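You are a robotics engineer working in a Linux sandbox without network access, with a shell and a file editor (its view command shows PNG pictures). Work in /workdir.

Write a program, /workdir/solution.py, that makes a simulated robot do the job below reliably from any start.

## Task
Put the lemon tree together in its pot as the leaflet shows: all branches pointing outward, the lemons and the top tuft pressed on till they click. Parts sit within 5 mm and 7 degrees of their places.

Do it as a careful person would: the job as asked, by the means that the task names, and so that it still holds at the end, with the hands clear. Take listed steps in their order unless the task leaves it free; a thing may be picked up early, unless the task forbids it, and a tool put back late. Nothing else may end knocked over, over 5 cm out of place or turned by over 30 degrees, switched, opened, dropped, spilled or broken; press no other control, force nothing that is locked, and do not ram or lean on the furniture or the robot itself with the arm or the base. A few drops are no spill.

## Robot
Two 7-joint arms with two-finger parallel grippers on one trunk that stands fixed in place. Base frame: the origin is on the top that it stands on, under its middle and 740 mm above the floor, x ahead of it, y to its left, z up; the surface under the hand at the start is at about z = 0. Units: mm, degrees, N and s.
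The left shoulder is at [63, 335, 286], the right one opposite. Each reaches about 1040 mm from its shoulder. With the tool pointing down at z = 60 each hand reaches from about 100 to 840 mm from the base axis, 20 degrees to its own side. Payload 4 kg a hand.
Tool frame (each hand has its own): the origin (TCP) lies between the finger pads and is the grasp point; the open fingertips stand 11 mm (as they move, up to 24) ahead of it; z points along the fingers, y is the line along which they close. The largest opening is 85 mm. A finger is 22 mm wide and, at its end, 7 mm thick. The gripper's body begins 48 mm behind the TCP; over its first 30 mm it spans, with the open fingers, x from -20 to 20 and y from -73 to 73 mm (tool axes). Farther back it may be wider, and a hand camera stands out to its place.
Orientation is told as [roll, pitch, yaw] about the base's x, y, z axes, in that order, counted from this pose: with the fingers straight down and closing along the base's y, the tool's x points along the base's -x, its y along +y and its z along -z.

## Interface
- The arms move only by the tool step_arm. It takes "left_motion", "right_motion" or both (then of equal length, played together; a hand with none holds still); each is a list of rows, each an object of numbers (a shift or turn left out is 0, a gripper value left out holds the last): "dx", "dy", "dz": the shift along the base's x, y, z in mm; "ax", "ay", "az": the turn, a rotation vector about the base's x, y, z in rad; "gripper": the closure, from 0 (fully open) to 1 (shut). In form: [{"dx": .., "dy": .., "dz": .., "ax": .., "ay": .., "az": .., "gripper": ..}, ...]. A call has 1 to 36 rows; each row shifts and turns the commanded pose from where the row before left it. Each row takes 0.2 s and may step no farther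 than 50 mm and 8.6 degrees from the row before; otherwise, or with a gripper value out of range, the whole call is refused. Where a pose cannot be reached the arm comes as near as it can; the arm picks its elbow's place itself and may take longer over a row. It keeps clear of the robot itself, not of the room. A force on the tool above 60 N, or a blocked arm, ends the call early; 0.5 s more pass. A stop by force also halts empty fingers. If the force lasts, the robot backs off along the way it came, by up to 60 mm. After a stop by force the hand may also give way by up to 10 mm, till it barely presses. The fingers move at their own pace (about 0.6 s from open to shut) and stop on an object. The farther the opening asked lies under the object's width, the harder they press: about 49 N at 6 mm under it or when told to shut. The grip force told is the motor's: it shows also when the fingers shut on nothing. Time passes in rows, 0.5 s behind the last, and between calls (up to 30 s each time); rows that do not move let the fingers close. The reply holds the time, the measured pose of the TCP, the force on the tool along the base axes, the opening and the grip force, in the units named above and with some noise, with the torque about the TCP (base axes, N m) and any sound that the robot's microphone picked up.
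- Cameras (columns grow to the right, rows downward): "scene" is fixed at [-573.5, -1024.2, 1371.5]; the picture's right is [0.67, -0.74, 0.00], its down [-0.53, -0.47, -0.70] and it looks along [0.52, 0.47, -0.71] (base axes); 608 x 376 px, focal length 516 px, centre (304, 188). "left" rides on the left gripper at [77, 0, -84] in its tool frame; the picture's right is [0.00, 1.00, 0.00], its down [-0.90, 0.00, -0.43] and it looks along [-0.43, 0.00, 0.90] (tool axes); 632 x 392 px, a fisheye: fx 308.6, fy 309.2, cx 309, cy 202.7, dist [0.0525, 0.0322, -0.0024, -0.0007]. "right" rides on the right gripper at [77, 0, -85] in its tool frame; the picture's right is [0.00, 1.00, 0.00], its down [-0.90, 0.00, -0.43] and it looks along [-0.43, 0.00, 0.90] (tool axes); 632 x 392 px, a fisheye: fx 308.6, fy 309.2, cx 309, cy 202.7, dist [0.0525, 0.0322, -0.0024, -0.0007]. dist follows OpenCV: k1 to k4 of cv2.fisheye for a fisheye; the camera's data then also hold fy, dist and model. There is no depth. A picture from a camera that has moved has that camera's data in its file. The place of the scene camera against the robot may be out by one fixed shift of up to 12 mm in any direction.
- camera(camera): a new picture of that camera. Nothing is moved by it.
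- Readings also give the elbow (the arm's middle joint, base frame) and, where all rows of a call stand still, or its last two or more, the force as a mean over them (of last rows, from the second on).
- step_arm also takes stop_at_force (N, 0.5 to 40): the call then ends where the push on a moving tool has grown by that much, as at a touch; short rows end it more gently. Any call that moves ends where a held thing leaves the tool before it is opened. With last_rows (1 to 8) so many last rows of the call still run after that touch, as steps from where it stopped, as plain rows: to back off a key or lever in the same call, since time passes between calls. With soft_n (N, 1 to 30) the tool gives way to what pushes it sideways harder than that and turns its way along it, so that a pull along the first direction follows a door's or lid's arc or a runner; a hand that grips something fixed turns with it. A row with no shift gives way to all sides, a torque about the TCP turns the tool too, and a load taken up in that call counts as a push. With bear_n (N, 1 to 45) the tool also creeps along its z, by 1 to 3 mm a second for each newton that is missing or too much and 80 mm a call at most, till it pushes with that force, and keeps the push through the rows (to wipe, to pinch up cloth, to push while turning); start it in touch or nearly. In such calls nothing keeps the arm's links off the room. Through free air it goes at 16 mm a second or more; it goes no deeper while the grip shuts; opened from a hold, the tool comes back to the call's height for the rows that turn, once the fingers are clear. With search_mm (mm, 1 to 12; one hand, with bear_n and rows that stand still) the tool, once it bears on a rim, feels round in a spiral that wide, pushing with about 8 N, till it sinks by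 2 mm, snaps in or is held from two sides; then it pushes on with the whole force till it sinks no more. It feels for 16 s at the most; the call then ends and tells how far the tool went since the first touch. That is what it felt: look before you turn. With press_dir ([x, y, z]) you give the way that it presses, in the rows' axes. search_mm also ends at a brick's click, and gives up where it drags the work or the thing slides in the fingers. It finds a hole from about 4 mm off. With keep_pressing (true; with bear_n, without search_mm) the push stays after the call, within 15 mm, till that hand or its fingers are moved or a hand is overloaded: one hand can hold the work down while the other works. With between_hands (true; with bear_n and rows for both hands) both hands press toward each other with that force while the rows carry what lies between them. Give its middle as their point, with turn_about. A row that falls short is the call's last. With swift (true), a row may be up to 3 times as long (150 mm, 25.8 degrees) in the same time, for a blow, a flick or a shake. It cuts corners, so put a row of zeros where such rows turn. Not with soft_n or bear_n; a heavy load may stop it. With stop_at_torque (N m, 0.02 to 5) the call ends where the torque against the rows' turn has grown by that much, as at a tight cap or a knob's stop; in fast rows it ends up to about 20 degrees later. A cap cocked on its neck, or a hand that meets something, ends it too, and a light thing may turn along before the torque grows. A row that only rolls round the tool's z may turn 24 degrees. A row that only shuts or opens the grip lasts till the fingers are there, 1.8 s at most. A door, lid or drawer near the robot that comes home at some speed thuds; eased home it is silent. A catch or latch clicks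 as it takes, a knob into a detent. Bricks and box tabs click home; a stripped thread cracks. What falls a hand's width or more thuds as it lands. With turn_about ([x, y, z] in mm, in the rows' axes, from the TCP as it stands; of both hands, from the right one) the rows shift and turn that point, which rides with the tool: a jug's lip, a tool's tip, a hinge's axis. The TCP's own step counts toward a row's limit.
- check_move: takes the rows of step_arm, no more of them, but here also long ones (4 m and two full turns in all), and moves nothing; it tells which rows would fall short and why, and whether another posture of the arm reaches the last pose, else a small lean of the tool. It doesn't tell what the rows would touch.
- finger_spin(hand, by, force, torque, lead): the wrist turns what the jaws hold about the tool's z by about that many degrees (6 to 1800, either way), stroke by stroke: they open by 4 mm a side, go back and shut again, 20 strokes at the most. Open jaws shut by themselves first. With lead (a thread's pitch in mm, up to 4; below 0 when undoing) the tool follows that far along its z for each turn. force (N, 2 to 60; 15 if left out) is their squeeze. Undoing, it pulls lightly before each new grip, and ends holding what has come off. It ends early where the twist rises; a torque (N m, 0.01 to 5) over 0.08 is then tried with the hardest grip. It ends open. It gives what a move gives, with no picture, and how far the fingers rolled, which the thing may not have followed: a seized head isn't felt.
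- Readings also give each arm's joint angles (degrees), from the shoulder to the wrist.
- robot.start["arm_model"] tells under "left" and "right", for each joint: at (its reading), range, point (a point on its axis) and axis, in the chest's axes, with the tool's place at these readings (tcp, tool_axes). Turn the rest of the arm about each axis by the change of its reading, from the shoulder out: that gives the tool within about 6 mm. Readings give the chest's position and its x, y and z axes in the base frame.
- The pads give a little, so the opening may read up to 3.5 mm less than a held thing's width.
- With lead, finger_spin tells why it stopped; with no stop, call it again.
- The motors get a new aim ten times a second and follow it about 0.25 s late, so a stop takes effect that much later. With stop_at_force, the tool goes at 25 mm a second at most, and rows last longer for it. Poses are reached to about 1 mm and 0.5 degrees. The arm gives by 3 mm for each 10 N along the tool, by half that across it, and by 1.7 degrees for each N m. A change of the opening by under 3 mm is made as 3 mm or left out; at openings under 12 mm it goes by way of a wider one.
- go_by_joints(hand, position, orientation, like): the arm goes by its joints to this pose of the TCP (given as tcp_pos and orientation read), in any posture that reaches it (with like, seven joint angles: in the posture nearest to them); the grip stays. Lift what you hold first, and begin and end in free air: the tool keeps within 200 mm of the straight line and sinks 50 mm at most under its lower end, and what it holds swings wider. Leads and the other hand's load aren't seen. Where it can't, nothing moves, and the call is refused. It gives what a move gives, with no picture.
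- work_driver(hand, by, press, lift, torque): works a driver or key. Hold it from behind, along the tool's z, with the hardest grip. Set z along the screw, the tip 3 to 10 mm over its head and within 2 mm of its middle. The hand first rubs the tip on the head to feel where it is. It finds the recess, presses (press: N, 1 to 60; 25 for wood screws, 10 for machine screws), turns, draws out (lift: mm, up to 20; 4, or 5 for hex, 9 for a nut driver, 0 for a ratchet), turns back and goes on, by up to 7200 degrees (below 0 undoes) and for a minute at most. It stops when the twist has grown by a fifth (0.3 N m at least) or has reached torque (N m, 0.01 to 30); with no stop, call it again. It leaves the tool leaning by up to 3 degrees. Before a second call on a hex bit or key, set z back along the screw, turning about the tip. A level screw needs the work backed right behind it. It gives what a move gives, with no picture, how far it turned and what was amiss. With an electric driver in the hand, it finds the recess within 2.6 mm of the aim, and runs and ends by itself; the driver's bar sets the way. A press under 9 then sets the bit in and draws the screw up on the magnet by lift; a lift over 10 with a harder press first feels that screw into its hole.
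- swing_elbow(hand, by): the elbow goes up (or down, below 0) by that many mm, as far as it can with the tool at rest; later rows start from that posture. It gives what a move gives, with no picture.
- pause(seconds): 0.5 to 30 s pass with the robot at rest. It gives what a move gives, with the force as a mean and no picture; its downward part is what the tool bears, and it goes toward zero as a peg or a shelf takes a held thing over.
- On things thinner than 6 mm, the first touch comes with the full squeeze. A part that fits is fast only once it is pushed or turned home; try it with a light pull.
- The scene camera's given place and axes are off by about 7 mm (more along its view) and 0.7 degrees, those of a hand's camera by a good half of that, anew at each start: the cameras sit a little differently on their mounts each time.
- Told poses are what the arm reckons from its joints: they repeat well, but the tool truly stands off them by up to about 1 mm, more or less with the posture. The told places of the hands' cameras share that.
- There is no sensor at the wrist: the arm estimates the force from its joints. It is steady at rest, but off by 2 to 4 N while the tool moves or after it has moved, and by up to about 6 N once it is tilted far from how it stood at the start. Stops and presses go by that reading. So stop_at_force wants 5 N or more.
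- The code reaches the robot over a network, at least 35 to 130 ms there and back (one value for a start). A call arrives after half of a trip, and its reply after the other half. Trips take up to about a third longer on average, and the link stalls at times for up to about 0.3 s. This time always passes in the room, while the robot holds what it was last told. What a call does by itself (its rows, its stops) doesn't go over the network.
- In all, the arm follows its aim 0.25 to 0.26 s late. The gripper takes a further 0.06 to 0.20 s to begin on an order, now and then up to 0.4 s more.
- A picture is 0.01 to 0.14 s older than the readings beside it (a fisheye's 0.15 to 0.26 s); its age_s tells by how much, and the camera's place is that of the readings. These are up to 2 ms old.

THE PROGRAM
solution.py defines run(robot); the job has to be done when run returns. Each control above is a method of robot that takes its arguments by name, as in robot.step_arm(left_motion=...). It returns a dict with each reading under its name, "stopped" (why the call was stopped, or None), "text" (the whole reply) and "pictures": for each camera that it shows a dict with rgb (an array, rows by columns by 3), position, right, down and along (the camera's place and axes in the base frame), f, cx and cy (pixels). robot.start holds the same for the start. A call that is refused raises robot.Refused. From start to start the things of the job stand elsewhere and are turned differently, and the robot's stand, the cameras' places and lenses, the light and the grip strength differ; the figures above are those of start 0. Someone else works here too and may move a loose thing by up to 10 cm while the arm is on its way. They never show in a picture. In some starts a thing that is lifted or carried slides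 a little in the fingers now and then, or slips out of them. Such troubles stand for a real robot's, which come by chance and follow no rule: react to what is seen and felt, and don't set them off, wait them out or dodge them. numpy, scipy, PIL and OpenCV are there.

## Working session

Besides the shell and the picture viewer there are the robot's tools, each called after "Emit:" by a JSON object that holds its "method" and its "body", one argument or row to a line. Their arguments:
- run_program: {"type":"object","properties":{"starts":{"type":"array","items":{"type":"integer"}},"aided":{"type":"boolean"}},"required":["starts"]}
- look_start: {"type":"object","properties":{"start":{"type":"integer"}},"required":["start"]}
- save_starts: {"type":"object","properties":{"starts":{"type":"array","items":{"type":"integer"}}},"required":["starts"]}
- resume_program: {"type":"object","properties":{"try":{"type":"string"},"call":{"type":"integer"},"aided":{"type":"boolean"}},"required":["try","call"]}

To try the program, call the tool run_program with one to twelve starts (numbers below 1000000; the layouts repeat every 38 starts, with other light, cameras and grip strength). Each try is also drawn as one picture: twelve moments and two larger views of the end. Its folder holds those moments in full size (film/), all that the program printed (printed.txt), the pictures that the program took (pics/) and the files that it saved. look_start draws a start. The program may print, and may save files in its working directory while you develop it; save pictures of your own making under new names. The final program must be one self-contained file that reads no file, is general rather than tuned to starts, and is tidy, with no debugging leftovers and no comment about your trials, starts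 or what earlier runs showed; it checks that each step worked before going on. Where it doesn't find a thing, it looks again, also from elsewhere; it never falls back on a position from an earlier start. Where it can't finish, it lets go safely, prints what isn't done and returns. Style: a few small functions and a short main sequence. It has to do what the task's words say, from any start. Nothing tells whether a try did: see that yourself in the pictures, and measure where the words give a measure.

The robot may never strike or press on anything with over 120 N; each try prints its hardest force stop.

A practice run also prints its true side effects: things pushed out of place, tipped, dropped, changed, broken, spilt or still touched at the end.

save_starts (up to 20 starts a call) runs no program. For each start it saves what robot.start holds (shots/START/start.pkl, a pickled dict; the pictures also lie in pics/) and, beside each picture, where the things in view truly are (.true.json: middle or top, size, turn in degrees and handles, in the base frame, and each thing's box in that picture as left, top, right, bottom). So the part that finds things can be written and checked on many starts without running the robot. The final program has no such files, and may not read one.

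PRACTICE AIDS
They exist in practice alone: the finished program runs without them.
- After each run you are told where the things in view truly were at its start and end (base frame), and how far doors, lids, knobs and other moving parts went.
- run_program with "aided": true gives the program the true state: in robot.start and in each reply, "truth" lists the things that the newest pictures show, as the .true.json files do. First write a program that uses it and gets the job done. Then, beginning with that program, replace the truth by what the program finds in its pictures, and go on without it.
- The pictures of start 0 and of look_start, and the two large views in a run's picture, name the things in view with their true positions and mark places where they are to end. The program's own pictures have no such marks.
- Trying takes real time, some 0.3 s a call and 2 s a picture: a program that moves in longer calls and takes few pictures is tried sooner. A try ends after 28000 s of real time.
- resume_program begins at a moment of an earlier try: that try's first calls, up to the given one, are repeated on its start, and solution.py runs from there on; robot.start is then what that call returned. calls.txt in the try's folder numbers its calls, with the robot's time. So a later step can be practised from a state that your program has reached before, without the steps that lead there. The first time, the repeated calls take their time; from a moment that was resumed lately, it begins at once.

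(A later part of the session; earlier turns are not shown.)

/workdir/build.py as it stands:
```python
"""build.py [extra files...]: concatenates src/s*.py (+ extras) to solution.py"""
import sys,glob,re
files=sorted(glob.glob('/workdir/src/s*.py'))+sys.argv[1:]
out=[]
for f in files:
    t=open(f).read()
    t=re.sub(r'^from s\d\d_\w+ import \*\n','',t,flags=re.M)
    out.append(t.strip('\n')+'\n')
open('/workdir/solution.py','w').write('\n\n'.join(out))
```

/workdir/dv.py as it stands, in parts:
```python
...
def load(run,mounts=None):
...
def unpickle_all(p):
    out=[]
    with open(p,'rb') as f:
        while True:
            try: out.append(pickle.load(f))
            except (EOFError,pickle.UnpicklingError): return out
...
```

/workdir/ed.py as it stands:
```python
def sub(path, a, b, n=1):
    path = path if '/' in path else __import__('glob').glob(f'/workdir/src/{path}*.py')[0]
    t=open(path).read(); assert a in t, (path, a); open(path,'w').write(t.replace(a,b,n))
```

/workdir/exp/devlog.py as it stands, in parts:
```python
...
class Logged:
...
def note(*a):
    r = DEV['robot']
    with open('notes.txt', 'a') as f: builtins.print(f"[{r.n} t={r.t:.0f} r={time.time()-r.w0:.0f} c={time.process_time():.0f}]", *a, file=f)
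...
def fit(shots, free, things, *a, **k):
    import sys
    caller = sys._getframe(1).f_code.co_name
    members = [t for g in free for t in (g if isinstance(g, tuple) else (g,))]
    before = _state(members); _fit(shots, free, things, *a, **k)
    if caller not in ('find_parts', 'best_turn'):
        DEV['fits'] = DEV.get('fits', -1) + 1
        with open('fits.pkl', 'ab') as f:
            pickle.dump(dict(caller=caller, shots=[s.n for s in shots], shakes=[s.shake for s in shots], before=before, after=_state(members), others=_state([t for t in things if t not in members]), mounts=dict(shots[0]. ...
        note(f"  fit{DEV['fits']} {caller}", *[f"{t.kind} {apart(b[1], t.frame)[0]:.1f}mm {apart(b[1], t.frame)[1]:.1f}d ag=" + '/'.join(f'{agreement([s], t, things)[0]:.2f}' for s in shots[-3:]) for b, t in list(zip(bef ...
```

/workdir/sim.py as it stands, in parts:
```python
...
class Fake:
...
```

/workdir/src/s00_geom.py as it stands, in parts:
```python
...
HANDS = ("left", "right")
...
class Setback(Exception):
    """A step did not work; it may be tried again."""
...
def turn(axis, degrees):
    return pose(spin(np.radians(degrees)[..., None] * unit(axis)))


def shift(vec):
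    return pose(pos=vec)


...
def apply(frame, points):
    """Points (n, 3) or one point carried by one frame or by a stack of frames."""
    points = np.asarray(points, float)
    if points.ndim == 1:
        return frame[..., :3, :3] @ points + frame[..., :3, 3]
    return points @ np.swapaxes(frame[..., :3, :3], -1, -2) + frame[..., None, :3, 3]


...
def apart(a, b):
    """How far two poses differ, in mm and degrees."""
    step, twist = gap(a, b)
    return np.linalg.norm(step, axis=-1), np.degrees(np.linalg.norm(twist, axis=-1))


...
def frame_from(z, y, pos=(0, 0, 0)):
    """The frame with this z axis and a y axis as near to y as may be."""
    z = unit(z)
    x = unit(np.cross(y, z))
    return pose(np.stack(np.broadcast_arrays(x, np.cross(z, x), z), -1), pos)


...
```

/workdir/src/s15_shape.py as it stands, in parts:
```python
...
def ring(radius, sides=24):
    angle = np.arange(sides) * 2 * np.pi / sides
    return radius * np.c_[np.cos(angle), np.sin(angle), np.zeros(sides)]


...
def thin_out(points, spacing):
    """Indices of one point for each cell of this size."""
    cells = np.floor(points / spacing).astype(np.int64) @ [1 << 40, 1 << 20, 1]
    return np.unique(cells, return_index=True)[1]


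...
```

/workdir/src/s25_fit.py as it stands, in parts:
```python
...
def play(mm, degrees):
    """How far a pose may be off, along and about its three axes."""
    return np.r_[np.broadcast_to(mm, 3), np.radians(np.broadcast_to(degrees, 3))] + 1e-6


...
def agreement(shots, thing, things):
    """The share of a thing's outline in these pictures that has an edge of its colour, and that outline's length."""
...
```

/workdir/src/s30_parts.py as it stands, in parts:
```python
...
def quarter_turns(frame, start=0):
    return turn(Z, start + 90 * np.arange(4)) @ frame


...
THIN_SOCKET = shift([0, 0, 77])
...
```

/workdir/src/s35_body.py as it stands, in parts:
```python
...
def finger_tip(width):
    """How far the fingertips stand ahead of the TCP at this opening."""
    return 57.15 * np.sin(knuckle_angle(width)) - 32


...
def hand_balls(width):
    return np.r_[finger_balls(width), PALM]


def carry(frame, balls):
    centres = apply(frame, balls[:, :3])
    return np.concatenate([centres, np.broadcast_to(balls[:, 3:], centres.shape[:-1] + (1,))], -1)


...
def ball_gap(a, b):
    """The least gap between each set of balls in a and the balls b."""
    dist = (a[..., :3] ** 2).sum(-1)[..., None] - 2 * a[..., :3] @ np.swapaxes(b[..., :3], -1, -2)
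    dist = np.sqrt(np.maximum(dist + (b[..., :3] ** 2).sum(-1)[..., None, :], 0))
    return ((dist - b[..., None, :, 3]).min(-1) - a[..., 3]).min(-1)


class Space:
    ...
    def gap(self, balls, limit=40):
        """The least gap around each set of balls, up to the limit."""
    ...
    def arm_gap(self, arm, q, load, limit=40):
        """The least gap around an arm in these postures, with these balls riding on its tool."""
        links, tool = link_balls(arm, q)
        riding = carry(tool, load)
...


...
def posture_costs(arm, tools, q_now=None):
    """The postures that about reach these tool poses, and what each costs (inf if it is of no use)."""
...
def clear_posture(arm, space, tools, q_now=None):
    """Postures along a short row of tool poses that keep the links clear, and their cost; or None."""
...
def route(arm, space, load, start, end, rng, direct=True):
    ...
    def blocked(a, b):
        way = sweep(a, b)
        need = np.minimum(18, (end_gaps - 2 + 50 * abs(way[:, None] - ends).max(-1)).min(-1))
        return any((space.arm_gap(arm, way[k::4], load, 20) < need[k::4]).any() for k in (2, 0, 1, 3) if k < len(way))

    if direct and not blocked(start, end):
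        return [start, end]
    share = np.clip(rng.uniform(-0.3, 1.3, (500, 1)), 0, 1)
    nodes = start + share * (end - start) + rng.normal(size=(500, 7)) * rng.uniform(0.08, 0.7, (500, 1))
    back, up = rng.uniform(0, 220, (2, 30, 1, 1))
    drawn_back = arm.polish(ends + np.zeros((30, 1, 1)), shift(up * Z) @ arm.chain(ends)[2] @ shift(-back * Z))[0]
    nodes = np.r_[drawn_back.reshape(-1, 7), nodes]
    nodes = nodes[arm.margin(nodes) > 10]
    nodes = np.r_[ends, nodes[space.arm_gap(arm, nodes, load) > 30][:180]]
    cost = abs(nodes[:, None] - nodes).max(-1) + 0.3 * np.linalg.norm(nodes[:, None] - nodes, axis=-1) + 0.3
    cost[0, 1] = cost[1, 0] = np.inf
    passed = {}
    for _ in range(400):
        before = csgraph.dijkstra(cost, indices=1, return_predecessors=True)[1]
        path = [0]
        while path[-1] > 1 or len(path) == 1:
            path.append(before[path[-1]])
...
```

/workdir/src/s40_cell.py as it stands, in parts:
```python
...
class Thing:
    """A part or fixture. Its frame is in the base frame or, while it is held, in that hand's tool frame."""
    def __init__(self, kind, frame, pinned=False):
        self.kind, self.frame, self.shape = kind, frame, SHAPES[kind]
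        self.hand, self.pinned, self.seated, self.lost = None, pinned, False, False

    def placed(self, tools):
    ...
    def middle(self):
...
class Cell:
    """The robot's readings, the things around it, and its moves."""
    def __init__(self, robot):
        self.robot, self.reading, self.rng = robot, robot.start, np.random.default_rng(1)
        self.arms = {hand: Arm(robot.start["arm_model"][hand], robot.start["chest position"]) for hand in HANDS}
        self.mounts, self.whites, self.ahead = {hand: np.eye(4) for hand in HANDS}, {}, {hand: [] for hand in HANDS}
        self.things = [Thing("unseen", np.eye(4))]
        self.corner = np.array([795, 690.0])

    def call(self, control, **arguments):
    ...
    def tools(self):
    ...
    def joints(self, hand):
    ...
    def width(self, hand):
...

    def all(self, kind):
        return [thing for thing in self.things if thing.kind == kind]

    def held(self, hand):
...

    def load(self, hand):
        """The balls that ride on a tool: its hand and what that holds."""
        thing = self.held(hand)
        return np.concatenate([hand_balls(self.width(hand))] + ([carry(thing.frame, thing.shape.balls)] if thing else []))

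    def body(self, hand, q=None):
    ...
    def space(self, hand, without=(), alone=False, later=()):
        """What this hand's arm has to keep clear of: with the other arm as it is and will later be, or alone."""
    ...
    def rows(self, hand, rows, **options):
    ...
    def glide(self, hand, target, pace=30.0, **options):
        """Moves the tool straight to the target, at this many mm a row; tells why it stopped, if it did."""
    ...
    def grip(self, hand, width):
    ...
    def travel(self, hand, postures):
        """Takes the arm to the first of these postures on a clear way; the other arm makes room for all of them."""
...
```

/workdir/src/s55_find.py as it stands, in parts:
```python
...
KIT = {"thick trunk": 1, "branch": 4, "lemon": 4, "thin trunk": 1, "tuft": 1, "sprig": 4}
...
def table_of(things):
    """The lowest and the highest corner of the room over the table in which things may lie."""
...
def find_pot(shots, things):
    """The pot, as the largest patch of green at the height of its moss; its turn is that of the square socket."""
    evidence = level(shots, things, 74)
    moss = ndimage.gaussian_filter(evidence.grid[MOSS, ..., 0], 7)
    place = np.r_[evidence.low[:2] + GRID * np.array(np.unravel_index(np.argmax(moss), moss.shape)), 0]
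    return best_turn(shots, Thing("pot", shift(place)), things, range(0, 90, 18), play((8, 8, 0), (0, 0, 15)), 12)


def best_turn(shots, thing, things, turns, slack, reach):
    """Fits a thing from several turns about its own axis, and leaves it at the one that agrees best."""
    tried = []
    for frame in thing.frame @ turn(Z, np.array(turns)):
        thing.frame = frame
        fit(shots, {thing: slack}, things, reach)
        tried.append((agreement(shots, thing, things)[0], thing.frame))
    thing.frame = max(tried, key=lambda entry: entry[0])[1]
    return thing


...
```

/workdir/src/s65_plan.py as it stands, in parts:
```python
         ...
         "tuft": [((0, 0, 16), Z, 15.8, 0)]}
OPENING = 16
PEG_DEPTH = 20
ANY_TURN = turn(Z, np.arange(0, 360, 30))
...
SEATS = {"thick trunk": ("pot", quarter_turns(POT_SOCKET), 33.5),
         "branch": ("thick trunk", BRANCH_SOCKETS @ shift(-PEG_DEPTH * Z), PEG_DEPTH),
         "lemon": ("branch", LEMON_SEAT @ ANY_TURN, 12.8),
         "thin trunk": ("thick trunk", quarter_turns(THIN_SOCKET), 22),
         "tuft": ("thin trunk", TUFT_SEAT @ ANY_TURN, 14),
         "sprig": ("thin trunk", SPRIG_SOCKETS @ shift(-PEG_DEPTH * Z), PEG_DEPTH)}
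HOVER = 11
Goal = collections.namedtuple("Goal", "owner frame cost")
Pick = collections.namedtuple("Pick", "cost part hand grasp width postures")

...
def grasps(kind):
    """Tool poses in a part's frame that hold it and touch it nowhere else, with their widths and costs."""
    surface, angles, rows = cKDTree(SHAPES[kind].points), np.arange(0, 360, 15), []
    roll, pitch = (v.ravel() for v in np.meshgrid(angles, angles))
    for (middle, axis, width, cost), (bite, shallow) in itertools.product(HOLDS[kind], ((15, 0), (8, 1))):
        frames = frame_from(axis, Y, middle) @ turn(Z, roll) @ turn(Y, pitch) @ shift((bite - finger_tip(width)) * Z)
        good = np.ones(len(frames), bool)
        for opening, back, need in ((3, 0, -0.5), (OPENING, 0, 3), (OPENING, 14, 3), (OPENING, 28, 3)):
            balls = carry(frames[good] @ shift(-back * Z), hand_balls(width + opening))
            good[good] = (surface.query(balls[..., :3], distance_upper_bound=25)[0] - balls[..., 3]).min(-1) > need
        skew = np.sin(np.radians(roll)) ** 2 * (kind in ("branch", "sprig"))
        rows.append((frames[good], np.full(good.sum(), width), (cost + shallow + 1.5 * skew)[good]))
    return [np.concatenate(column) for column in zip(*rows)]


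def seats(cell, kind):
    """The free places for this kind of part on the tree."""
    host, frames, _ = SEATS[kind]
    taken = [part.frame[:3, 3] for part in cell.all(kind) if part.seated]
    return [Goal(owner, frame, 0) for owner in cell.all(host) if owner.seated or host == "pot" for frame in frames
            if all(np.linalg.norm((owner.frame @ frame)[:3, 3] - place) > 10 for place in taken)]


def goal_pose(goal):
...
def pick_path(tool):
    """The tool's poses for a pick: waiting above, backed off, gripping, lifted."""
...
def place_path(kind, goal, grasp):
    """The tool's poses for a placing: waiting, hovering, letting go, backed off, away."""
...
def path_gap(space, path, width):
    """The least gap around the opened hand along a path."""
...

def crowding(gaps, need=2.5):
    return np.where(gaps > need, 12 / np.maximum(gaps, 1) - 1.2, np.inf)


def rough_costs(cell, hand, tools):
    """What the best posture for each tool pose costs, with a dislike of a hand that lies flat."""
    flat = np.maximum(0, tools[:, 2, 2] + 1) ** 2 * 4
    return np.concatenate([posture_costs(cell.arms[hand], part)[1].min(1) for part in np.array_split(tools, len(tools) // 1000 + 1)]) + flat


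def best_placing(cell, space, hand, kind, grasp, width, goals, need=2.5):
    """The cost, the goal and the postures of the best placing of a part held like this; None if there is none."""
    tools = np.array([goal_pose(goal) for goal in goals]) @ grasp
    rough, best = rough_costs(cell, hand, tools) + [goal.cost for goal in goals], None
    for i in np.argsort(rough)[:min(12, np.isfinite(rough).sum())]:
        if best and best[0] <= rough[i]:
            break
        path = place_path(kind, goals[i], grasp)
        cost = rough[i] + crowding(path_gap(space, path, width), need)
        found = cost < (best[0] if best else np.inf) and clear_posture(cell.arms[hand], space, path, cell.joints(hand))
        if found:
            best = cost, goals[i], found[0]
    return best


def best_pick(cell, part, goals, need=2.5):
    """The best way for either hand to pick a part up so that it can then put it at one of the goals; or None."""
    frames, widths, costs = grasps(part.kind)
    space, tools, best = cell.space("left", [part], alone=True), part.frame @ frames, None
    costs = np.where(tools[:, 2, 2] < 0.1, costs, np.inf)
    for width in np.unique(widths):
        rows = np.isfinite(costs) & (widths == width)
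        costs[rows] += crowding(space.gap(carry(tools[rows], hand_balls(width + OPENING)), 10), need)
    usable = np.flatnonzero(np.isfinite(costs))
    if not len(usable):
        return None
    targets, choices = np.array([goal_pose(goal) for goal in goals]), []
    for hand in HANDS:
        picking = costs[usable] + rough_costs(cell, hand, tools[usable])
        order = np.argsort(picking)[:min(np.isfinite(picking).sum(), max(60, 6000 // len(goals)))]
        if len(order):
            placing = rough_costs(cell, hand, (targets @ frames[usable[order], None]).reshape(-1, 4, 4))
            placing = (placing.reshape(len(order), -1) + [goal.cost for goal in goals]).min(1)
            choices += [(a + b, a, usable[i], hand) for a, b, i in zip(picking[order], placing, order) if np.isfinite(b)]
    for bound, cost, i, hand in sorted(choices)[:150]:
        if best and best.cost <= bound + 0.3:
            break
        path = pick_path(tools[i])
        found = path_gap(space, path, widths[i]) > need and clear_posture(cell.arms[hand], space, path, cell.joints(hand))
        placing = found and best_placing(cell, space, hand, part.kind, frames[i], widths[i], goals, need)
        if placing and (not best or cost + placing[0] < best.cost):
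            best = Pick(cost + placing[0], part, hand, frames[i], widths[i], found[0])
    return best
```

```bash
cd /workdir && export OMP_NUM_THREADS=1 OPENBLAS_NUM_THREADS=1 && python3 - <<'E'
import sys; sys.path.insert(0,'/workdir')
from dv import *
import pickle,glob
from s30_parts import *
for st in (0,7):
  log=unpickle_all(f'/workdir/runs/009_start{st}/log.pkl')
  for n,(name,kw,r) in enumerate(log):
    if isinstance(r,dict) and 'heard' in r['text']:
        print(st,n,name,{k:r[k] for k in r if k not in('text','pictures','truth') and not k.startswith(('left','right','chest'))},[l for l in r['text'].split('\n') if 'heard' in l], r['left_grasp_force'], r['right_grasp_force'])
print([ (name,r['stopped']) for name,kw,r in log if isinstance(r,dict) and r.get('stopped')])
for f in sorted(glob.glob('tmp/det*.pkl')):
    o=[]
    for row in pickle.load(open(f,'rb')):
        k,T=row[:2]
        if k in('branch','sprig'): o.append((k[0],)+tuple(int(v) for v in np.round([np.degrees(np.arctan2(-T[2,0],T[2,2])),np.degrees(np.arcsin(T[2,1])),T[2,3]])))
    print(f[4:],*[f'{a}({b},{c},{d})' for a,b,c,d in sorted(o)])
E
grep -B1 -A26 "ag=.* branch" runs/009_start7/notes.txt | grep off | cut -c1-150 | sed -n 1,30p
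```

```text
0 246 step_arm {'stopped': None, 't': 365.2, 'heard': 'snap'} ['heard: snap'] 0.1 48.8
0 364 step_arm {'stopped': None, 't': 543.4, 'heard': 'snap'} ['heard: snap'] 0.0 48.5
7 267 step_arm {'stopped': None, 't': 420.8, 'heard': 'snap'} ['heard: snap'] 48.4 0.1
7 380 step_arm {'stopped': None, 't': 590.1, 'heard': 'snap'} ['heard: snap'] 48.6 0.1
7 448 step_arm {'stopped': None, 't': 688.5, 'heard': 'thud, thud'} ['heard: thud, thud'] 0.0 0.1
[('step_arm', "stopped in row 2 (left hand): the force on the tool changed by as much as was asked; the commanded pose now lies on the row's line, as far along as the tool got")]
det1.pkl b(2,0,12) b(2,0,13) b(2,0,13) b(8,0,2) s(2,0,14) s(20,-1,2) s(20,-1,3) s(20,-1,4)
det11.pkl b(2,0,12) b(3,0,13) b(8,0,1) b(9,0,6) s(-1,0,2) s(20,0,2) s(20,0,2) s(21,0,4)
det13.pkl b(2,0,11) b(2,0,12) b(2,0,14) b(8,-1,0) s(-145,13,30) s(20,0,1) s(20,0,2) s(20,1,3)
det15.pkl b(2,0,13) b(8,0,2) b(8,0,2) b(180,-40,41) s(-145,13,31) s(-94,-73,7) s(2,-1,11) s(20,0,2)
det18.pkl b(1,0,8) b(1,0,10) b(1,0,12) b(2,0,11) s(20,0,2) s(20,0,4) s(20,1,3) s(27,0,12)
det19.pkl b(1,0,12) b(2,0,14) b(9,0,1) b(9,0,4) s(-86,-73,4) s(20,-1,2) s(20,0,2) s(21,0,2)
det2.pkl b(2,0,13) b(2,0,14) b(9,0,1) b(9,0,2) s(-136,36,22) s(20,0,2) s(21,1,2) s(21,2,2)
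det3.pkl b(3,0,14) b(3,0,14) b(9,0,1) b(9,0,2) s(-144,13,31) s(1,-6,3) s(20,0,2) s(21,0,2)
det4.pkl b(2,0,12) b(2,0,12) b(8,0,2) b(9,0,1) s(20,-1,3) s(21,0,3) s(22,2,4) s(34,-11,20)
det6.pkl b(-2,1,2) b(2,0,12) b(8,0,1) b(9,0,3) s(-91,73,6) s(20,0,2) s(20,0,2) s(21,0,3)
det7.pkl b(2,0,11) b(2,0,12) b(2,0,13) b(9,0,2) s(0,0,2) s(2,0,12) s(20,0,2) s(20,0,2)
det9.pkl b(1,-1,10) b(1,0,11) b(1,0,12) b(2,-1,14) s(-92,-73,6) s(3,0,11) s(20,0,0) s(20,0,2)
[233 t=385 r=404 c=61]     off [ 0.3   0.09 16.24] ang 0.2 F [0. 0. 0.] w 43.7 []
[234 t=387 r=406 c=61]     off [ 0.58  0.4  13.06] ang 0.2 F [-0.8  0.   0.8] w 43.7 []
[235 t=388 r=407 c=61]     off [ 0.1   0.3  10.53] ang 0.2 F [-1.8 -0.3  1. ] w 43.7 []
[236 t=390 r=409 c=61]     off [0.51 0.13 7.04] ang 0.2 F [-1.6 -0.5  1.2] w 43.7 []
[237 t=391 r=411 c=61]     off [-0.21  0.28  3.91] ang 0.2 F [-1.5 -0.4  0.6] w 43.7 []
[238 t=392 r=412 c=61]     off [-0.04  0.45  1.52] ang 0.2 F [-1.1 -0.7  1. ] w 43.7 []
[239 t=394 r=414 c=61]     off [ 0.2   0.48 -1.18] ang 0.3 F [ 1.5 -0.5  2.6] w 43.7 []
[240 t=395 r=416 c=61]     off [ 0.43  1.11 -2.56] ang 0.3 F [ 2.2 -0.2  5.6] w 43.7 []
[243 t=397 r=420 c=61]     off [ 1.43  0.85 -2.62] ang 0.3 F [ 2.7 -0.2  6.8] w 43.7 []
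[244 t=399 r=422 c=61]     off [ 1.97  1.11 -3.2 ] ang 0.4 F [ 3.  -0.1  8.2] w 43.7 []
[247 t=401 r=427 c=61]     off [ 2.76  1.24 -4.17] ang 0.5 F [ 3.6  0.8 10.4] w 43.7 []
[248 t=403 r=429 c=61]     off [ 2.84  1.51 -4.46] ang 0.5 F [ 4.1  0.5 11.7] w 43.7 []
[251 t=405 r=434 c=61]     off [ 3.49  1.89 -5.03] ang 0.5 F [ 3.9  0.3 13.2] w 43.7 []
[252 t=407 r=436 c=61]     off [ 3.73  1.71 -5.22] ang 0.6 F [ 4.6  0.5 14.1] w 43.7 []
[255 t=409 r=441 c=61]     off [ 4.55  1.74 -6.29] ang 0.7 F [ 5.   0.6 15.3] w 43.7 []
[256 t=410 r=443 c=61]     off [ 4.95  1.81 -6.78] ang 0.7 F [ 5.1  1.4 16.8] w 43.7 []
[259 t=413 r=448 c=61]     off [ 5.29  1.95 -7.87] ang 0.9 F [ 5.6  2.5 18.3] w 43.7 []
[260 t=414 r=450 c=61]     off [ 5.47  2.29 -8.25] ang 0.8 F [ 4.9  2.6 19.2] w 43.7 []
[263 t=417 r=455 c=61]     off [ 5.57  2.31 -8.35] ang 0.8 F [ 5.9  3.3 21.5] w 43.7 []
[264 t=418 r=457 c=61]     off [ 5.92  2.57 -8.73] ang 0.9 F [ 6.3  2.8 23.3] w 43.7 []
[267 t=421 r=461 c=61]     off [ 6.95  3.42 -9.37] ang 0.9 F [ 7.2  3.  25.6] w 43.7 ['heard: snap']
[314 t=503 r=555 c=71]     off [-0.08 -0.22 25.4 ] ang 0.3 F [0. 0. 0.] w 41.7 []
[315 t=505 r=556 c=71]     off [-0.05 -0.19 17.4 ] ang 0.2 F [ 0.3 -0.1  1.9] w 41.7 []
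[316 t=506 r=558 c=71]     off [ 0.06 -0.15  9.29] ang 0.3 F [ 0.9 -1.3 -0.2] w 41.7 []
[317 t=508 r=560 c=71]     off [ 0.1  -0.1   6.19] ang 0.3 F [ 0.4 -1.9  0.4] w 41.7 []
[318 t=509 r=562 c=71]     off [ 0.04 -0.03  3.49] ang 0.3 F [ 0.6 -0.3  1.1] w 41.7 []
[319 t=510 r=564 c=71]     off [0.18 0.11 2.2 ] ang 0.3 F [1.4 0.  6.7] w 41.7 []
[320 t=512 r=566 c=71]     off [0.16 0.09 2.12] ang 0.2 F [ 1.2 -0.2  9.8] w 41.7 []
```

```bash
cd /workdir
python3 - <<'E'
from ed import sub
# --- body: more room on routes
sub('s35', "need = np.minimum(18, (end_gaps", "need = np.minimum(25, (end_gaps")
sub('s35', "space.arm_gap(arm, way[k::4], load, 20)", "space.arm_gap(arm, way[k::4], load, 26)")
sub('s35', "load) > 30][:180]", "load) > 34][:180]")
# --- cell
sub('s40', "self.hand, self.pinned, self.seated, self.lost = None, pinned, False, False",
 "self.hand, self.pinned, self.seated, self.lost = None, pinned, False, False\n        self.lay, self.tries, self.clicked = frame, 0, False")
sub('s40', """        self.things = [Thing("unseen", np.eye(4))]
        self.corner = np.array([795, 690.0])
""", """        self.things, self.tried, self.corner = [], [], np.array([795, 690.0])
""")
sub('s40', """        for hand in HANDS:
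            if self.held(hand) and self.width(hand) < 3:
""", """        for hand in filter(self.held, HANDS):
            self.held(hand).clicked |= "snap" in str(self.reading.get("heard"))
            if self.width(hand) < 3:
""")
sub('s40', """    def all(self, kind):
        return [thing for thing in self.things if thing.kind == kind]
""", """    def force(self, hand):
        return np.array(self.reading[hand + "_contact_force"])

    def all(self, kind):
        return [thing for thing in self.things if thing.kind == kind]

    def seated(self, *kinds):
        return [thing for thing in self.things if thing.kind in kinds and thing.seated]

    def loose(self, *kinds):
        return [thing for thing in self.things if thing.kind in kinds and not (thing.seated or thing.hand)]
""")
sub('s40', """    def load(self, hand):""", """    def free_hands(self):
        return [hand for hand in HANDS if not self.held(hand)]

    def load(self, hand):""")
# --- find: best_fit
sub('s55', '''    return best_turn(shots, Thing("pot", shift(place)), things, range(0, 90, 18), play((8, 8, 0), (0, 0, 15)), 12)


def best_turn(shots, thing, things, turns, slack, reach):
    """Fits a thing from several turns about its own axis, and leaves it at the one that agrees best."""
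    tried = []
    for frame in thing.frame @ turn(Z, np.array(turns)):
        thing.frame = frame
        fit(shots, {thing: slack}, things, reach)
        tried.append((agreement(shots, thing, things)[0], thing.frame))
    thing.frame = max(tried, key=lambda entry: entry[0])[1]
    return thing
''', '''    turns = shift(place) @ turn(Z, np.arange(0, 90, 18))
    return best_fit(shots, Thing("pot", turns[0]), things, turns, play((8, 8, 0), (0, 0, 15)), 12)


def best_fit(shots, thing, things, frames, slack, reach, loyalty=0.0):
    """Fits a thing from each of these poses and leaves it at the one that agrees best; the first has a head start."""
    tried = []
    for thing.frame in frames:
        fit(shots, {thing: slack}, things, reach)
        tried.append((agreement(shots, thing, things)[0] + loyalty * (not tried), thing.frame))
    thing.frame = max(tried, key=lambda entry: entry[0])[1]
    return thing
''')
sub('exp/devlog.py', "('find_parts', 'best_turn')", "('find_parts', 'best_fit')")
# --- plan
sub('s65', '''"thin trunk": ("thick trunk", quarter_turns(THIN_SOCKET), 22),''', '''"thin trunk": ("thick trunk", quarter_turns(THIN_SOCKET @ shift(2.3 * Z)), 19.7),''')
sub('s65', '''        skew = np.sin(np.radians(roll)) ** 2 * (kind in ("branch", "sprig"))
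        rows.append((frames[good], np.full(good.sum(), width), (cost + shallow + 1.5 * skew)[good]))
''', '''        # A curved stem that is gripped askew rolls flat between the pads.
        skew = (1.5 * np.sin(np.radians(roll)) ** 2 + 2 * abs(np.sin(np.radians(2 * roll)))) * (kind in UPRIGHT)
        rows.append((frames[good], np.full(good.sum(), width), (cost + shallow + skew)[good]))
''')
sub('s65', '''OPENING = 16
''', '''UPRIGHT = {"branch": turn(Y, 8), "sprig": turn(Y, 20)}
OPENING = 16
''')
sub('s65', '''def seats(cell, kind):
    """The free places for this kind of part on the tree."""
    host, frames, _ = SEATS[kind]
    taken = [part.frame[:3, 3] for part in cell.all(kind) if part.seated]
    return [Goal(owner, frame, 0) for owner in cell.all(host) if owner.seated or host == "pot" for frame in frames
            if all(np.linalg.norm((owner.frame @ frame)[:3, 3] - place) > 10 for place in taken)]
''', '''def seats(cell, part):
    """The free places for a part on the tree."""
    host, frames, _ = SEATS[part.kind]
    taken = [other_part.frame[:3, 3] for other_part in cell.seated(part.kind)]
    return [Goal(owner, frame, 0) for owner in cell.all(host) if owner.seated or host == "pot" for frame in frames
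            if all(np.linalg.norm((owner.frame @ frame)[:3, 3] - place) > 12 for place in taken)]


def spots(cell, part):
    """Free places on the table, where a part may be laid as it lay before or, better, stood upright."""
    low, high = table_of(cell.things)
    places = np.stack(np.meshgrid(np.arange(180, 541, 20), np.arange(-480, 481, 20), 0.0), -1).reshape(-1, 3)
    taken = [apply(thing.frame, thing.shape.points) for thing in cell.things if not thing.hand]
    taken += [apply(cell.all("pot")[0].frame, ring(150)), *(apply(shift(arm.shoulder), ring(80)) for arm in cell.arms.values())]
    room = cKDTree(np.concatenate(taken)[:, :2]).query(places[:, :2])[0]
    room = np.minimum(room, np.minimum(places - low, high - places)[:, 1] - 30)
    order = np.argsort(-room)
    best = order[np.sort(thin_out(places[order], 150))[:3]]
    goals = []
    for tilt, cost in [(part.lay if part.hand else part.frame, 3)] + [(UPRIGHT[part.kind], 0)] if part.kind in UPRIGHT else []:
        points = apply(tilt, part.shape.points)
        grounded = shift(-np.r_[points[:, :2].mean(0), points[:, 2].min()]) @ tilt
        goals += [Goal(None, frame, cost + frame[0, 2] + 200 / max(room[i], 20))
                  for i in best for frame in shift(places[i]) @ ANY_TURN @ grounded]
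    return goals
''')
sub('s65', '''    for tilt, cost in [(part.lay if part.hand else part.frame, 3)] + [(UPRIGHT[part.kind], 0)] if part.kind in UPRIGHT else []:
''', '''    for tilt, cost in ((part.lay if part.hand else part.frame, 3), (UPRIGHT.get(part.kind), 0))[:1 + (part.kind in UPRIGHT)]:
''')
sub('s65', '''    """What the best posture for each tool pose costs, with a dislike of a hand that lies flat."""
    flat = np.maximum(0, tools[:, 2, 2] + 1) ** 2 * 4
    return np.concatenate([posture_costs(cell.arms[hand], part)[1].min(1) for part in np.array_split(tools, len(tools) // 1000 + 1)]) + flat
''', '''    """What the best posture for each tool pose costs, with a dislike of a hand that lies flat and of what was tried."""
    costs = np.concatenate([posture_costs(cell.arms[hand], batch)[1].min(1) for batch in np.array_split(tools, len(tools) // 1000 + 1)])
    for tool in (tool for by, tool in cell.tried if by == hand):
        costs += 3 * (abs(tools - tool)[:, :3] < (0.4, 0.4, 0.4, 15)).all((1, 2))
    return costs + 4 * (tools[:, 2, 2] + 1) ** 2
''')
sub('s65', '''def best_placing(cell, space, hand, kind, grasp, width, goals, need=2.5):''', '''def best_placing(cell, space, hand, kind, grasp, width, goals, need):''')
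sub('s65', '''def best_pick(cell, part, goals, need=2.5):''', '''def best_pick(cell, part, goals, need):''')
sub('s65', '''def crowding(gaps, need=2.5):''', '''def crowding(gaps, need):''')
open('src/s65_plan.py','a').write('''

def next_pick(cell, kind):
    """The best pick that brings a part of this kind on: to its seat, to a better spot, or of a neighbour out of its way."""
    parts = cell.loose(kind)
    neighbours = [thing for thing in cell.loose(*KIT) if thing not in parts and not thing.pinned
                  and any(np.linalg.norm(thing.middle() - part.middle()) < 130 for part in parts)]
    for need in NEEDS:
        for candidates, places in ((parts, seats), (parts, spots), (neighbours, spots)):
            picks = list(filter(None, (best_pick(cell, part, places(cell, part), need) for part in candidates)))
            if picks:
                return min(picks, key=lambda pick: pick.cost), places, need
    raise Setback(f"no way to pick up a {kind}")
''')
sub('s65', "HOVER = 11\n", "HOVER = 11\nNEEDS = (2.5, 0.3)\n")
E
cat > t11.py <<'E'
from t5 import *
import s65_plan as P, sim
from s65_plan import *
for k in map(int,sys.argv[1:]):
    cell=Cell(sim.Fake(k,P)); cell.things=[Thing(*r) for r in pickle.load(open(f'tmp/det{k}.pkl','rb'))]; cell.corner[1]=cell.things[0].frame[1,3]+620
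    out=[]; t0=time.process_time(); tilt=lambda T:round(np.degrees(np.arccos(np.clip(-T[2,2],-1,1))))
    for kind,n in KIT.items():
        for _ in range(n+4):
            if len(cell.seated(kind))==n: break
            try: b,places,need=next_pick(cell,kind)
            except Setback as e:
                part=cell.loose(kind)[0]; out.append(f'{kind[:4]} NONE{part.middle().round()}'); part.frame,part.seated=goal_pose(seats(cell,part)[0]),True; continue
            part=b.part; g=best_placing(cell,cell.space('left',[part],True),b.hand,part.kind,b.grasp,b.width,places(cell,part),need)[1]
            skew=round(np.degrees(np.arccos(min(1,abs(b.grasp[1,1]))))) if part.kind in UPRIGHT else 0
            if b.cost>4 or places is spots or skew or need<2: out.append(f'{part.kind[:4]}{"" if places is seats else "->SPOT"}{"" if need>2 else " TIGHT"} {b.hand[0]}{b.cost:.0f}/{tilt(part.frame@b.grasp)}/{tilt(goal_pose(g)@b.grasp)}'+(f' sk{skew}' if skew else ''))
            part.frame,part.seated=goal_pose(g),places is seats
    print(k,round(time.process_time()-t0),'s',', '.join(out))
E
export OMP_NUM_THREADS=1 OPENBLAS_NUM_THREADS=1; (python3 t11.py 1 2 3 4 6 7 > tmp/a.txt 2>&1 &  python3 t11.py 9 11 13 15 18 19 > tmp/b.txt 2>&1; wait); cat tmp/a.txt tmp/b.txt
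```

```text
1 36 s thic r5/12/90, thin->SPOT TIGHT l18/33/33
2 22 s thin->SPOT r5/15/15, spri NONE[322.  31.  19.]
3 40 s thin->SPOT l6/15/15, spri r2/32/16 sk15, spri r7/53/42 sk45, spri->SPOT TIGHT l28/2/2 sk15, spri->SPOT TIGHT l31/2/2 sk15, spri->SPOT TIGHT l31/2/2 sk15, spri->SPOT TIGHT l31/2/2 sk15, spri->SPOT TIGHT l31/2/2 sk15
4 34 s thic r9/59/60, bran r6/46/45 sk45, spri->SPOT l1/16/17, spri l2/32/16 sk15
6 27 s spri r2/32/16 sk15, spri l6/53/42 sk45, spri NONE[ 366. -262.   19.]
7 56 s thin->SPOT l5/9/9, thin->SPOT l5/9/9, spri r5/40/28 sk30, spri->SPOT l3/8/8, spri l7/34/29 sk30
9 30 s bran l3/21/21 sk15, thin r5/61/30, spri->SPOT l11/6/6 sk90, spri->SPOT l11/6/6 sk90, spri->SPOT l11/6/6 sk90, spri->SPOT l11/6/6 sk90, spri->SPOT l11/6/6 sk90
11 29 s thin l5/62/30, spri r5/41/28 sk30
13 25 s thin->SPOT l5/30/30, spri l2/32/16 sk15, spri NONE[380. 137.  17.]
Traceback (most recent call last):
  File "/workdir/t11.py", line 10, in <module>
    try: b,places,need=next_pick(cell,kind)
                       ~~~~~~~~~^^^^^^^^^^^
  File "/workdir/src/s65_plan.py", line 168, in next_pick
    picks = list(filter(None, (best_pick(cell, part, places(cell, part), need) for part in candidates)))
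  File "/workdir/src/s65_plan.py", line 168, in <genexpr>
    picks = list(filter(None, (best_pick(cell, part, places(cell, part), need) for part in candidates)))
                               ~~~~~~~~~^^^^^^^^^^^^^^^^^^^^^^^^^^^^^^^^^^^^^^
  File "/workdir/src/s65_plan.py", line 145, in best_pick
    order = np.argsort(picking)[:min(np.isfinite(picking).sum(), max(60, 6000 // len(goals)))]
                                                                         ~~~~~^^~~~~~~~~~~~
ZeroDivisionError: integer division or modulo by zero
```

```bash
cd /workdir && cat > t23.py <<'E'
from rs import *
import collections
def setup(k,upto):
    cell=Cell(sim.Fake(k,P)); cell.things=[Thing(*r) for r in pickle.load(open(f'tmp/det{k}.pkl','rb'))]; cell.corner[1]=cell.things[0].frame[1,3]+620
    for kind,n in KIT.items():
        if kind==upto: break
        for part in cell.loose(kind): part.frame,part.seated=goal_pose(seats(cell,part)[0]),True
    return cell
if __name__=='__main__':
  for k,kind in ((2,'thin trunk'),(3,'thin trunk'),(7,'thin trunk'),(13,'thin trunk'),(1,'thin trunk'),(2,'sprig'),(6,'sprig'),(13,'sprig'),(3,'sprig'),(9,'sprig')):
    cell=setup(k,kind); pot=cell.all('pot')[0].frame[:3,3]
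    for part in cell.loose(kind):
        frames,widths,costs=grasps(kind); space=cell.space('left',[part],True); tools=part.frame@frames
        ok=tools[:,2,2]<.1; g=np.array([space.gap(carry(t,hand_balls(w+OPENING))[None],10)[0] if o else -9 for t,w,o in zip(tools,widths,ok)])
        pg=np.array([path_gap(space,pick_path(t),w) if x>2.5 else -9 for t,w,x in zip(tools,widths,g)])
        goals=seats(cell,part); pl=[max(path_gap(space,place_path(kind,go,f),w) for go in goals)>2.5 for f,w in zip(frames[pg>2.5],widths[pg>2.5])]
        b=best_pick(cell,part,goals,2.5)
        print(k,kind,'pot',pot[:2].round(),'part',part.middle().round(),'d',np.linalg.norm((part.middle()-pot)[:2]).round(),'grasps',len(frames),ok.sum(),'clear',(g>2.5).sum(),'path',(pg>2.5).sum(),'place',sum(pl),b and round(b.cost,1))
E
export OMP_NUM_THREADS=1 OPENBLAS_NUM_THREADS=1; time python3 t23.py
```

```text
2 thin trunk pot [522.  91.] part [354.  69.  20.] d 169.0 grasps 2048 1192 clear 12 path 9 place 0 None
3 thin trunk pot [417.   8.] part [ 237. -156.   22.] d 243.0 grasps 2048 1184 clear 83 path 76 place 2 None
7 thin trunk pot [353. 225.] part [561. 160.  21.] d 218.0 grasps 2048 1170 clear 120 path 119 place 0 None
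13 thin trunk pot [312. 303.] part [464. 263.  21.] d 156.0 grasps 2048 1192 clear 55 path 36 place 0 None
1 thin trunk pot [309. -52.] part [191. -96.  21.] d 125.0 grasps 2048 1184 clear 4 path 2 place 0 None
2 sprig pot [522.  91.] part [ 576. -158.   31.] d 255.0 grasps 1582 1048 clear 369 path 293 place 63 0.9
2 sprig pot [522.  91.] part [ 316. -328.   32.] d 467.0 grasps 1582 1048 clear 700 path 700 place 77 0.9
2 sprig pot [522.  91.] part [ 112. -207.   31.] d 506.0 grasps 1582 1048 clear 254 path 245 place 57 1.0
2 sprig pot [522.  91.] part [322.  31.  19.] d 208.0 grasps 1582 652 clear 0 path 0 place 0 None
6 sprig pot [ 375. -124.] part [ 537. -235.   31.] d 196.0 grasps 1582 1048 clear 494 path 450 place 34 1.7
6 sprig pot [ 375. -124.] part [ 306. -513.   32.] d 395.0 grasps 1582 1048 clear 529 path 520 place 63 1.3
6 sprig pot [ 375. -124.] part [ 190. -249.   32.] d 224.0 grasps 1582 1048 clear 223 path 160 place 19 5.2
6 sprig pot [ 375. -124.] part [ 366. -262.   19.] d 138.0 grasps 1582 754 clear 0 path 0 place 0 None
13 sprig pot [312. 303.] part [380. 137.  17.] d 179.0 grasps 1582 626 clear 0 path 0 place 0 None
13 sprig pot [312. 303.] part [130. 145.  32.] d 242.0 grasps 1582 1048 clear 290 path 231 place 18 1.4
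13 sprig pot [312. 303.] part [ 375. -193.   30.] d 500.0 grasps 1582 1048 clear 687 path 681 place 77 1.0
13 sprig pot [312. 303.] part [ 640. -156.   32.] d 563.0 grasps 1582 1048 clear 624 path 586 place 55 1.7
3 sprig pot [417.   8.] part [ 430. -407.   50.] d 415.0 grasps 1582 970 clear 595 path 595 place 77 1.4
3 sprig pot [417.   8.] part [ 560. -139.   32.] d 205.0 grasps 1582 1048 clear 473 path 414 place 34 2.0
3 sprig pot [417.   8.] part [ 227. -220.   18.] d 297.0 grasps 1582 632 clear 0 path 0 place 0 None
3 sprig pot [417.   8.] part [ 177. -289.   32.] d 382.0 grasps 1582 1048 clear 225 path 202 place 28 7.5
9 sprig pot [388. 177.] part [193.  24.  30.] d 248.0 grasps 1582 1048 clear 197 path 169 place 29 0.9
9 sprig pot [388. 177.] part [ 617. -126.   32.] d 380.0 grasps 1582 1048 clear 553 path 513 place 77 0.9
9 sprig pot [388. 177.] part [ 374. -190.   58.] d 368.0 grasps 1582 984 clear 421 path 404 place 73 0.9
9 sprig pot [388. 177.] part [ 141. -181.   19.] d 435.0 grasps 1582 748 clear 3 path 3 place 0 None
real	3m7.701s
user	3m7.313s
sys	0m0.340s
```

```bash
cd /workdir && cat > t24.py <<'E'
from t23 import *
for k in (2,3,13,15,6,9,19,4):
    for row in pickle.load(open(f'tmp/det{k}.pkl','rb')):
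        t=Thing(*row); T=t.frame
        if t.kind in UPRIGHT and (T[2,2]<.85):
            pts=[(0,0,0),(0,0,14),(0,0,27.9),(6,0,35.8),(14,0,41.1),(21,0,44.2),(28,0,46.8),(36,0,49.3),(45.8,0,52.1)] if t.kind=='sprig' else [(0,0,0),(0,0,14),(0,0,27.7),(12,0,34.9),(24,0,34),(44,0,34),(66,0,34)]
            print(k,t.kind,'up in part frame',T[2,:3],'z',apply(T,pts)[:,2].round(),'lowest',apply(T,t.shape.points)[:,2].min().round(1))
print([ (w,round(finger_tip(w),1)) for w in (8,10,26,44,60)])
E
export OMP_NUM_THREADS=1 OPENBLAS_NUM_THREADS=1; python3 t24.py; sed -n 1,40p t5.py
```

```text
2 sprig up in part frame [ 0.56  0.58 -0.59] z [22. 14.  5.  4.  6.  8. 10. 13. 17.] lowest -0.7
3 sprig up in part frame [ 0.57  0.23 -0.79] z [31. 19.  8.  6.  6.  7.  9. 12. 15.] lowest 0.7
13 sprig up in part frame [ 0.56  0.22 -0.8 ] z [30. 19.  8.  5.  5.  7.  9. 11. 14.] lowest 0.1
15 branch up in part frame [-0.   -0.64 -0.77] z [41. 30. 20. 14. 15. 15. 15.] lowest -5.2
15 sprig up in part frame [ 0.56  0.23 -0.8 ] z [31. 20.  9.  6.  6.  8.  9. 12. 15.] lowest 0.9
15 sprig up in part frame [ 0.29 -0.96 -0.02] z [ 7.  6.  6.  8. 10. 12. 14. 16. 19.] lowest 0.8
6 sprig up in part frame [ 0.29  0.96 -0.01] z [ 6.  6.  6.  7. 10. 12. 14. 16. 19.] lowest 0.8
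9 sprig up in part frame [ 0.3  -0.95 -0.01] z [ 6.  6.  5.  7.  9. 12. 14. 16. 19.] lowest 0.7
19 sprig up in part frame [ 0.29 -0.96  0.02] z [ 4.  5.  5.  7.  9. 11. 13. 16. 19.] lowest -0.3
4 sprig up in part frame [-0.55 -0.18  0.81] z [20. 32. 43. 46. 46. 45. 43. 41. 37.] lowest -3.9
[(8, np.float64(25.1)), (10, np.float64(25.1)), (26, np.float64(24.6)), (44, np.float64(22.5)), (60, np.float64(19.3))]
from dv import *
from s55_find import *
import time
STARTS=[1,2,3,4,6,7,9,11,13,15,18,19]
NAME={'painted pot':'pot','long branch':'branch','blossom sprig':'sprig','imitation lemon':'lemon','leaf tuft':'tuft','lemon board':'rack','sprig board':'rack'}
def centre(t):
    P=t.shape.points; return apply(t.frame,(P.min(0)+P.max(0))/2)
def compare(things,truth,lim=7):
    out=[]
    for t in truth:
        k=NAME.get(t['name'],t['name']); c=[x for x in things if x.kind==k]
        if k=='rack': continue
        if not c: out.append(f'MISSING {k} {t["centre"]}'); continue
        x=min(c,key=lambda x:np.linalg.norm(centre(x)-t['centre'])); d=centre(x)-t['centre']; tilt=np.degrees(np.arccos(np.clip(x.frame[2,2],-1,1)))
        if np.linalg.norm(d)>30: out.append(f'MISSING {k} {t["centre"][:2]}')
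        elif np.linalg.norm(d)>lim+3*(k=='tuft') or abs(tilt-t['tilt'])>6: out.append(f'{k} {t["centre"]} d={d.round()} tilt {tilt:.0f}/{t["tilt"]} gain {getattr(x,"gain",0):.2f}')
    return out
def overlay(shot,things,sc=1):
    im=cv2.resize(np.clip(255*(shot.rgb/255)**.8,0,255).astype(np.uint8),None,fx=sc,fy=sc,interpolation=cv2.INTER_CUBIC); depth=depth_map(shot,things)
    for t in things:
        if not len(t.shape.edges): continue
        P,N,L,C=outline(shot,t.shape,t.placed(shot.tools),shot.camera,depth)
        for u,k in zip((shot.project(P)[0]+.5)*sc-.5,C):
            cv2.circle(im,tuple(np.round(u*16).astype(int)),8,[(0,255,255),(255,0,255),(0,0,255),(0,0,255),0,(255,255,0)][k],-1,cv2.LINE_AA,4)
    return im
def detect(S,n=12):
    for h in HANDS:
        w=table_white([s for s in S[:n] if s.hand==h])
        for s in S:
            if s.hand==h: paint(s,w)
    S=S[:n]; T=[time.process_time()]
    things=[find_leaflet(S)]; things+=find_racks(S,things); T.append(time.process_time())
    things.append(find_pot(S,things)); T.append(time.process_time())
    rng=np.random.default_rng(0)
    things+=find_parts(S,things,['lemon']*4,rng); T.append(time.process_time())
    fit(S,{t:play((5,5,0),(0,0,5)) for t in things[1:]},things,4,mount=play(3,.3))
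    things+=find_parts(S,things,[k for k,n in KIT.items() if k!='lemon' for _ in range(n)],rng); T.append(time.process_time())
    miss=[k for k,n in KIT.items() for _ in range(n-sum(t.kind==k for t in things))]
    if miss: things+=find_parts(S,things,miss,rng)
    T.append(time.process_time())
```

```bash
cd /workdir && cat > exp/e5.py <<'E'
def run(robot):
    cell = Cell(Logged(robot))
    try:
        cell.things = [Thing("unseen", np.eye(4))]
        cell.grip('left', 10); cell.grip('right', 26)
        A = frame_from((0, -1, -0.5), X, (380, 0, 400))
        for name, rel in (('opposed', shift((28, 0, 36)) @ turn(X, 180)), ('opposed crossed', shift((0, 0, 62)) @ turn(X, 180) @ turn(Z, 90)), ('right angle', shift((0, 0, 42)) @ turn(Y, -100) @ shift(-10 * Z)),
                          ('70 deg', shift((0, 0, 42)) @ turn(Y, 75) @ shift(-14 * Z))):
          for roll in (0, 180, 90, 270):
            a = A @ turn(Z, roll); b = a @ rel
            fa = clear_posture(cell.arms['left'], cell.space('left', alone=True), a[None], cell.joints('left'))
            fb = clear_posture(cell.arms['right'], cell.space('right', alone=True), np.array([b @ shift(-80 * Z), b]), cell.joints('right'))
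            if not (fa and fb): continue
            cell.travel('left', fa[0]); cell.travel('right', fb[0][:1])
            for back in (40, 20, 10, 5, 0):
                t = b @ shift(-back * Z); gap_ = ball_gap(carry(t, cell.load('right')), cell.body('left'))
                if gap_ < 1.5: break
                stop = cell.glide('right', t, 5, stop_at_force=8)
                note(name, roll, back, 'gap', round(float(gap_), 1), 'off', np.round(apart(t, cell.tool('right')), 1), stop, [l for l in cell.reading['text'].split('\n') if not l.startswith(('left', 'right', 'chest', 't:'))])
            cell.glide('right', b @ shift(-80 * Z)); break
    except Exception:
        note(traceback.format_exc()); print('crashed')
E
python3 build.py exp/devlog.py exp/e5.py
```

```text
(no output)
```

Emit:
{"method": "run_program", "body": {
  "starts": [0],
  "aided": true
}}

```text
start 0: the program ran to its end; ended at 74 s after 36 calls; force stops 0; side effects: none; picture: runs/010_start0/film.png
truly, at the start (base frame, mm): painted pot middle [400.0, -152.0, 40.0], turned 21.0 degrees; thick trunk middle [391.0, -509.0, 18.0], turned 107.0 degrees; thin trunk middle [583.0, -241.0, 21.0], turned 125.0 degrees; long branch middle [211.0, -142.0, 20.0], turned 180.0 degrees; blossom sprig middle [129.0, -472.0, 20.0], turned -71.0 degrees; long branch middle [282.0, 294.0, 20.0], turned 177.0 degrees; blossom sprig middle [178.0, -361.0, 25.0], turned 4.0 degrees; long branch middle [420.0, 213.0, 37.0], turned 93.0 degrees; blossom sprig middle [314.0, -543.0, 20.0], turned 94.0 degrees; long branch middle [506.0, 217.0, 37.0], turned 93.0 degrees; blossom sprig middle [632.0, -468.0, 20.0], turned 178.0 degrees; imitation lemon middle [256.0, 52.0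, 61.0], turned -87.0 degrees; imitation lemon middle [342.0, 57.0, 61.0], turned -87.0 degrees; imitation lemon middle [428.0, 61.0, 61.0], turned -87.0 degrees; imitation lemon middle [514.0, 65.0, 61.0], turned -87.0 degrees; leaf tuft middle [490.0, -345.0, 72.0], turned -90.0 degrees
truly, at the end (base frame, mm): painted pot middle [400.0, -152.0, 40.0], turned 21.0 degrees; thick trunk middle [391.0, -509.0, 18.0], turned 107.0 degrees; thin trunk middle [583.0, -241.0, 21.0], turned 125.0 degrees; long branch middle [211.0, -142.0, 20.0], turned 180.0 degrees; blossom sprig middle [129.0, -472.0, 20.0], turned -71.0 degrees; long branch middle [282.0, 294.0, 20.0], turned 177.0 degrees; blossom sprig middle [178.0, -361.0, 25.0], turned 4.0 degrees; long branch middle [420.0, 213.0, 37.0], turned 93.0 degrees; blossom sprig middle [314.0, -543.0, 20.0], turned 94.0 degrees; long branch middle [506.0, 217.0, 37.0], turned 93.0 degrees; blossom sprig middle [632.0, -468.0, 20.0], turned 178.0 degrees; imitation lemon middle [256.0, 52.0, 61.0], turned -87.0 degrees; imitation lemon middle [342.0, 57.0, 61.0], turned -87.0 degrees; imitation lemon middle [428.0, 61.0, 61.0], turned -87.0 degrees; imitation lemon middle [514.0, 65.0, 61.0], turned -87.0 degrees; leaf tuft middle [490.0, -345.0, 72.0], turned -90.0 degrees
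```

```bash
cd /workdir && cut -c1-330 runs/010_start0/notes.txt
```

```text
[8 t=19 r=11 c=1] REFUSED go_by_joints it found no way there; nothing moved
[11 t=24 r=13 c=1] opposed 180 40 gap 28.9 off [1.  0.1] None []
[12 t=25 r=14 c=1] opposed 180 20 gap 12.2 off [0.8 0.3] None []
[13 t=26 r=15 c=1] opposed 180 10 gap 7.4 off [0.6 0. ] None []
[14 t=27 r=15 c=1] opposed 180 5 gap 7.3 off [0.4 0.1] None []
[15 t=28 r=16 c=1] opposed 180 0 gap 7.2 off [1.1 0.1] None []
[21 t=39 r=22 c=1] right angle 180 40 gap 22.0 off [0.6 0.4] None []
[22 t=41 r=23 c=1] right angle 180 20 gap 9.2 off [0.8 0.1] None []
[23 t=42 r=24 c=1] right angle 180 10 gap 7.7 off [0.6 0.1] None []
[24 t=43 r=24 c=1] right angle 180 5 gap 7.0 off [0.7 0.6] None []
[25 t=44 r=25 c=1] right angle 180 0 gap 6.3 off [0.6 0.1] None []
[31 t=68 r=39 c=1] 70 deg 0 40 gap 16.1 off [1.1 0.3] None []
[32 t=70 r=39 c=1] 70 deg 0 20 gap 5.1 off [1.  0.2] None []
[33 t=71 r=40 c=1] 70 deg 0 10 gap 5.1 off [0.8 0.2] None []
[34 t=72 r=40 c=1] 70 deg 0 5 gap 5.3 off [0.6 0.3] None []
[35 t=73 r=41 c=1] 70 deg 0 0 gap 5.1 off [0.6 0.3] None []
```

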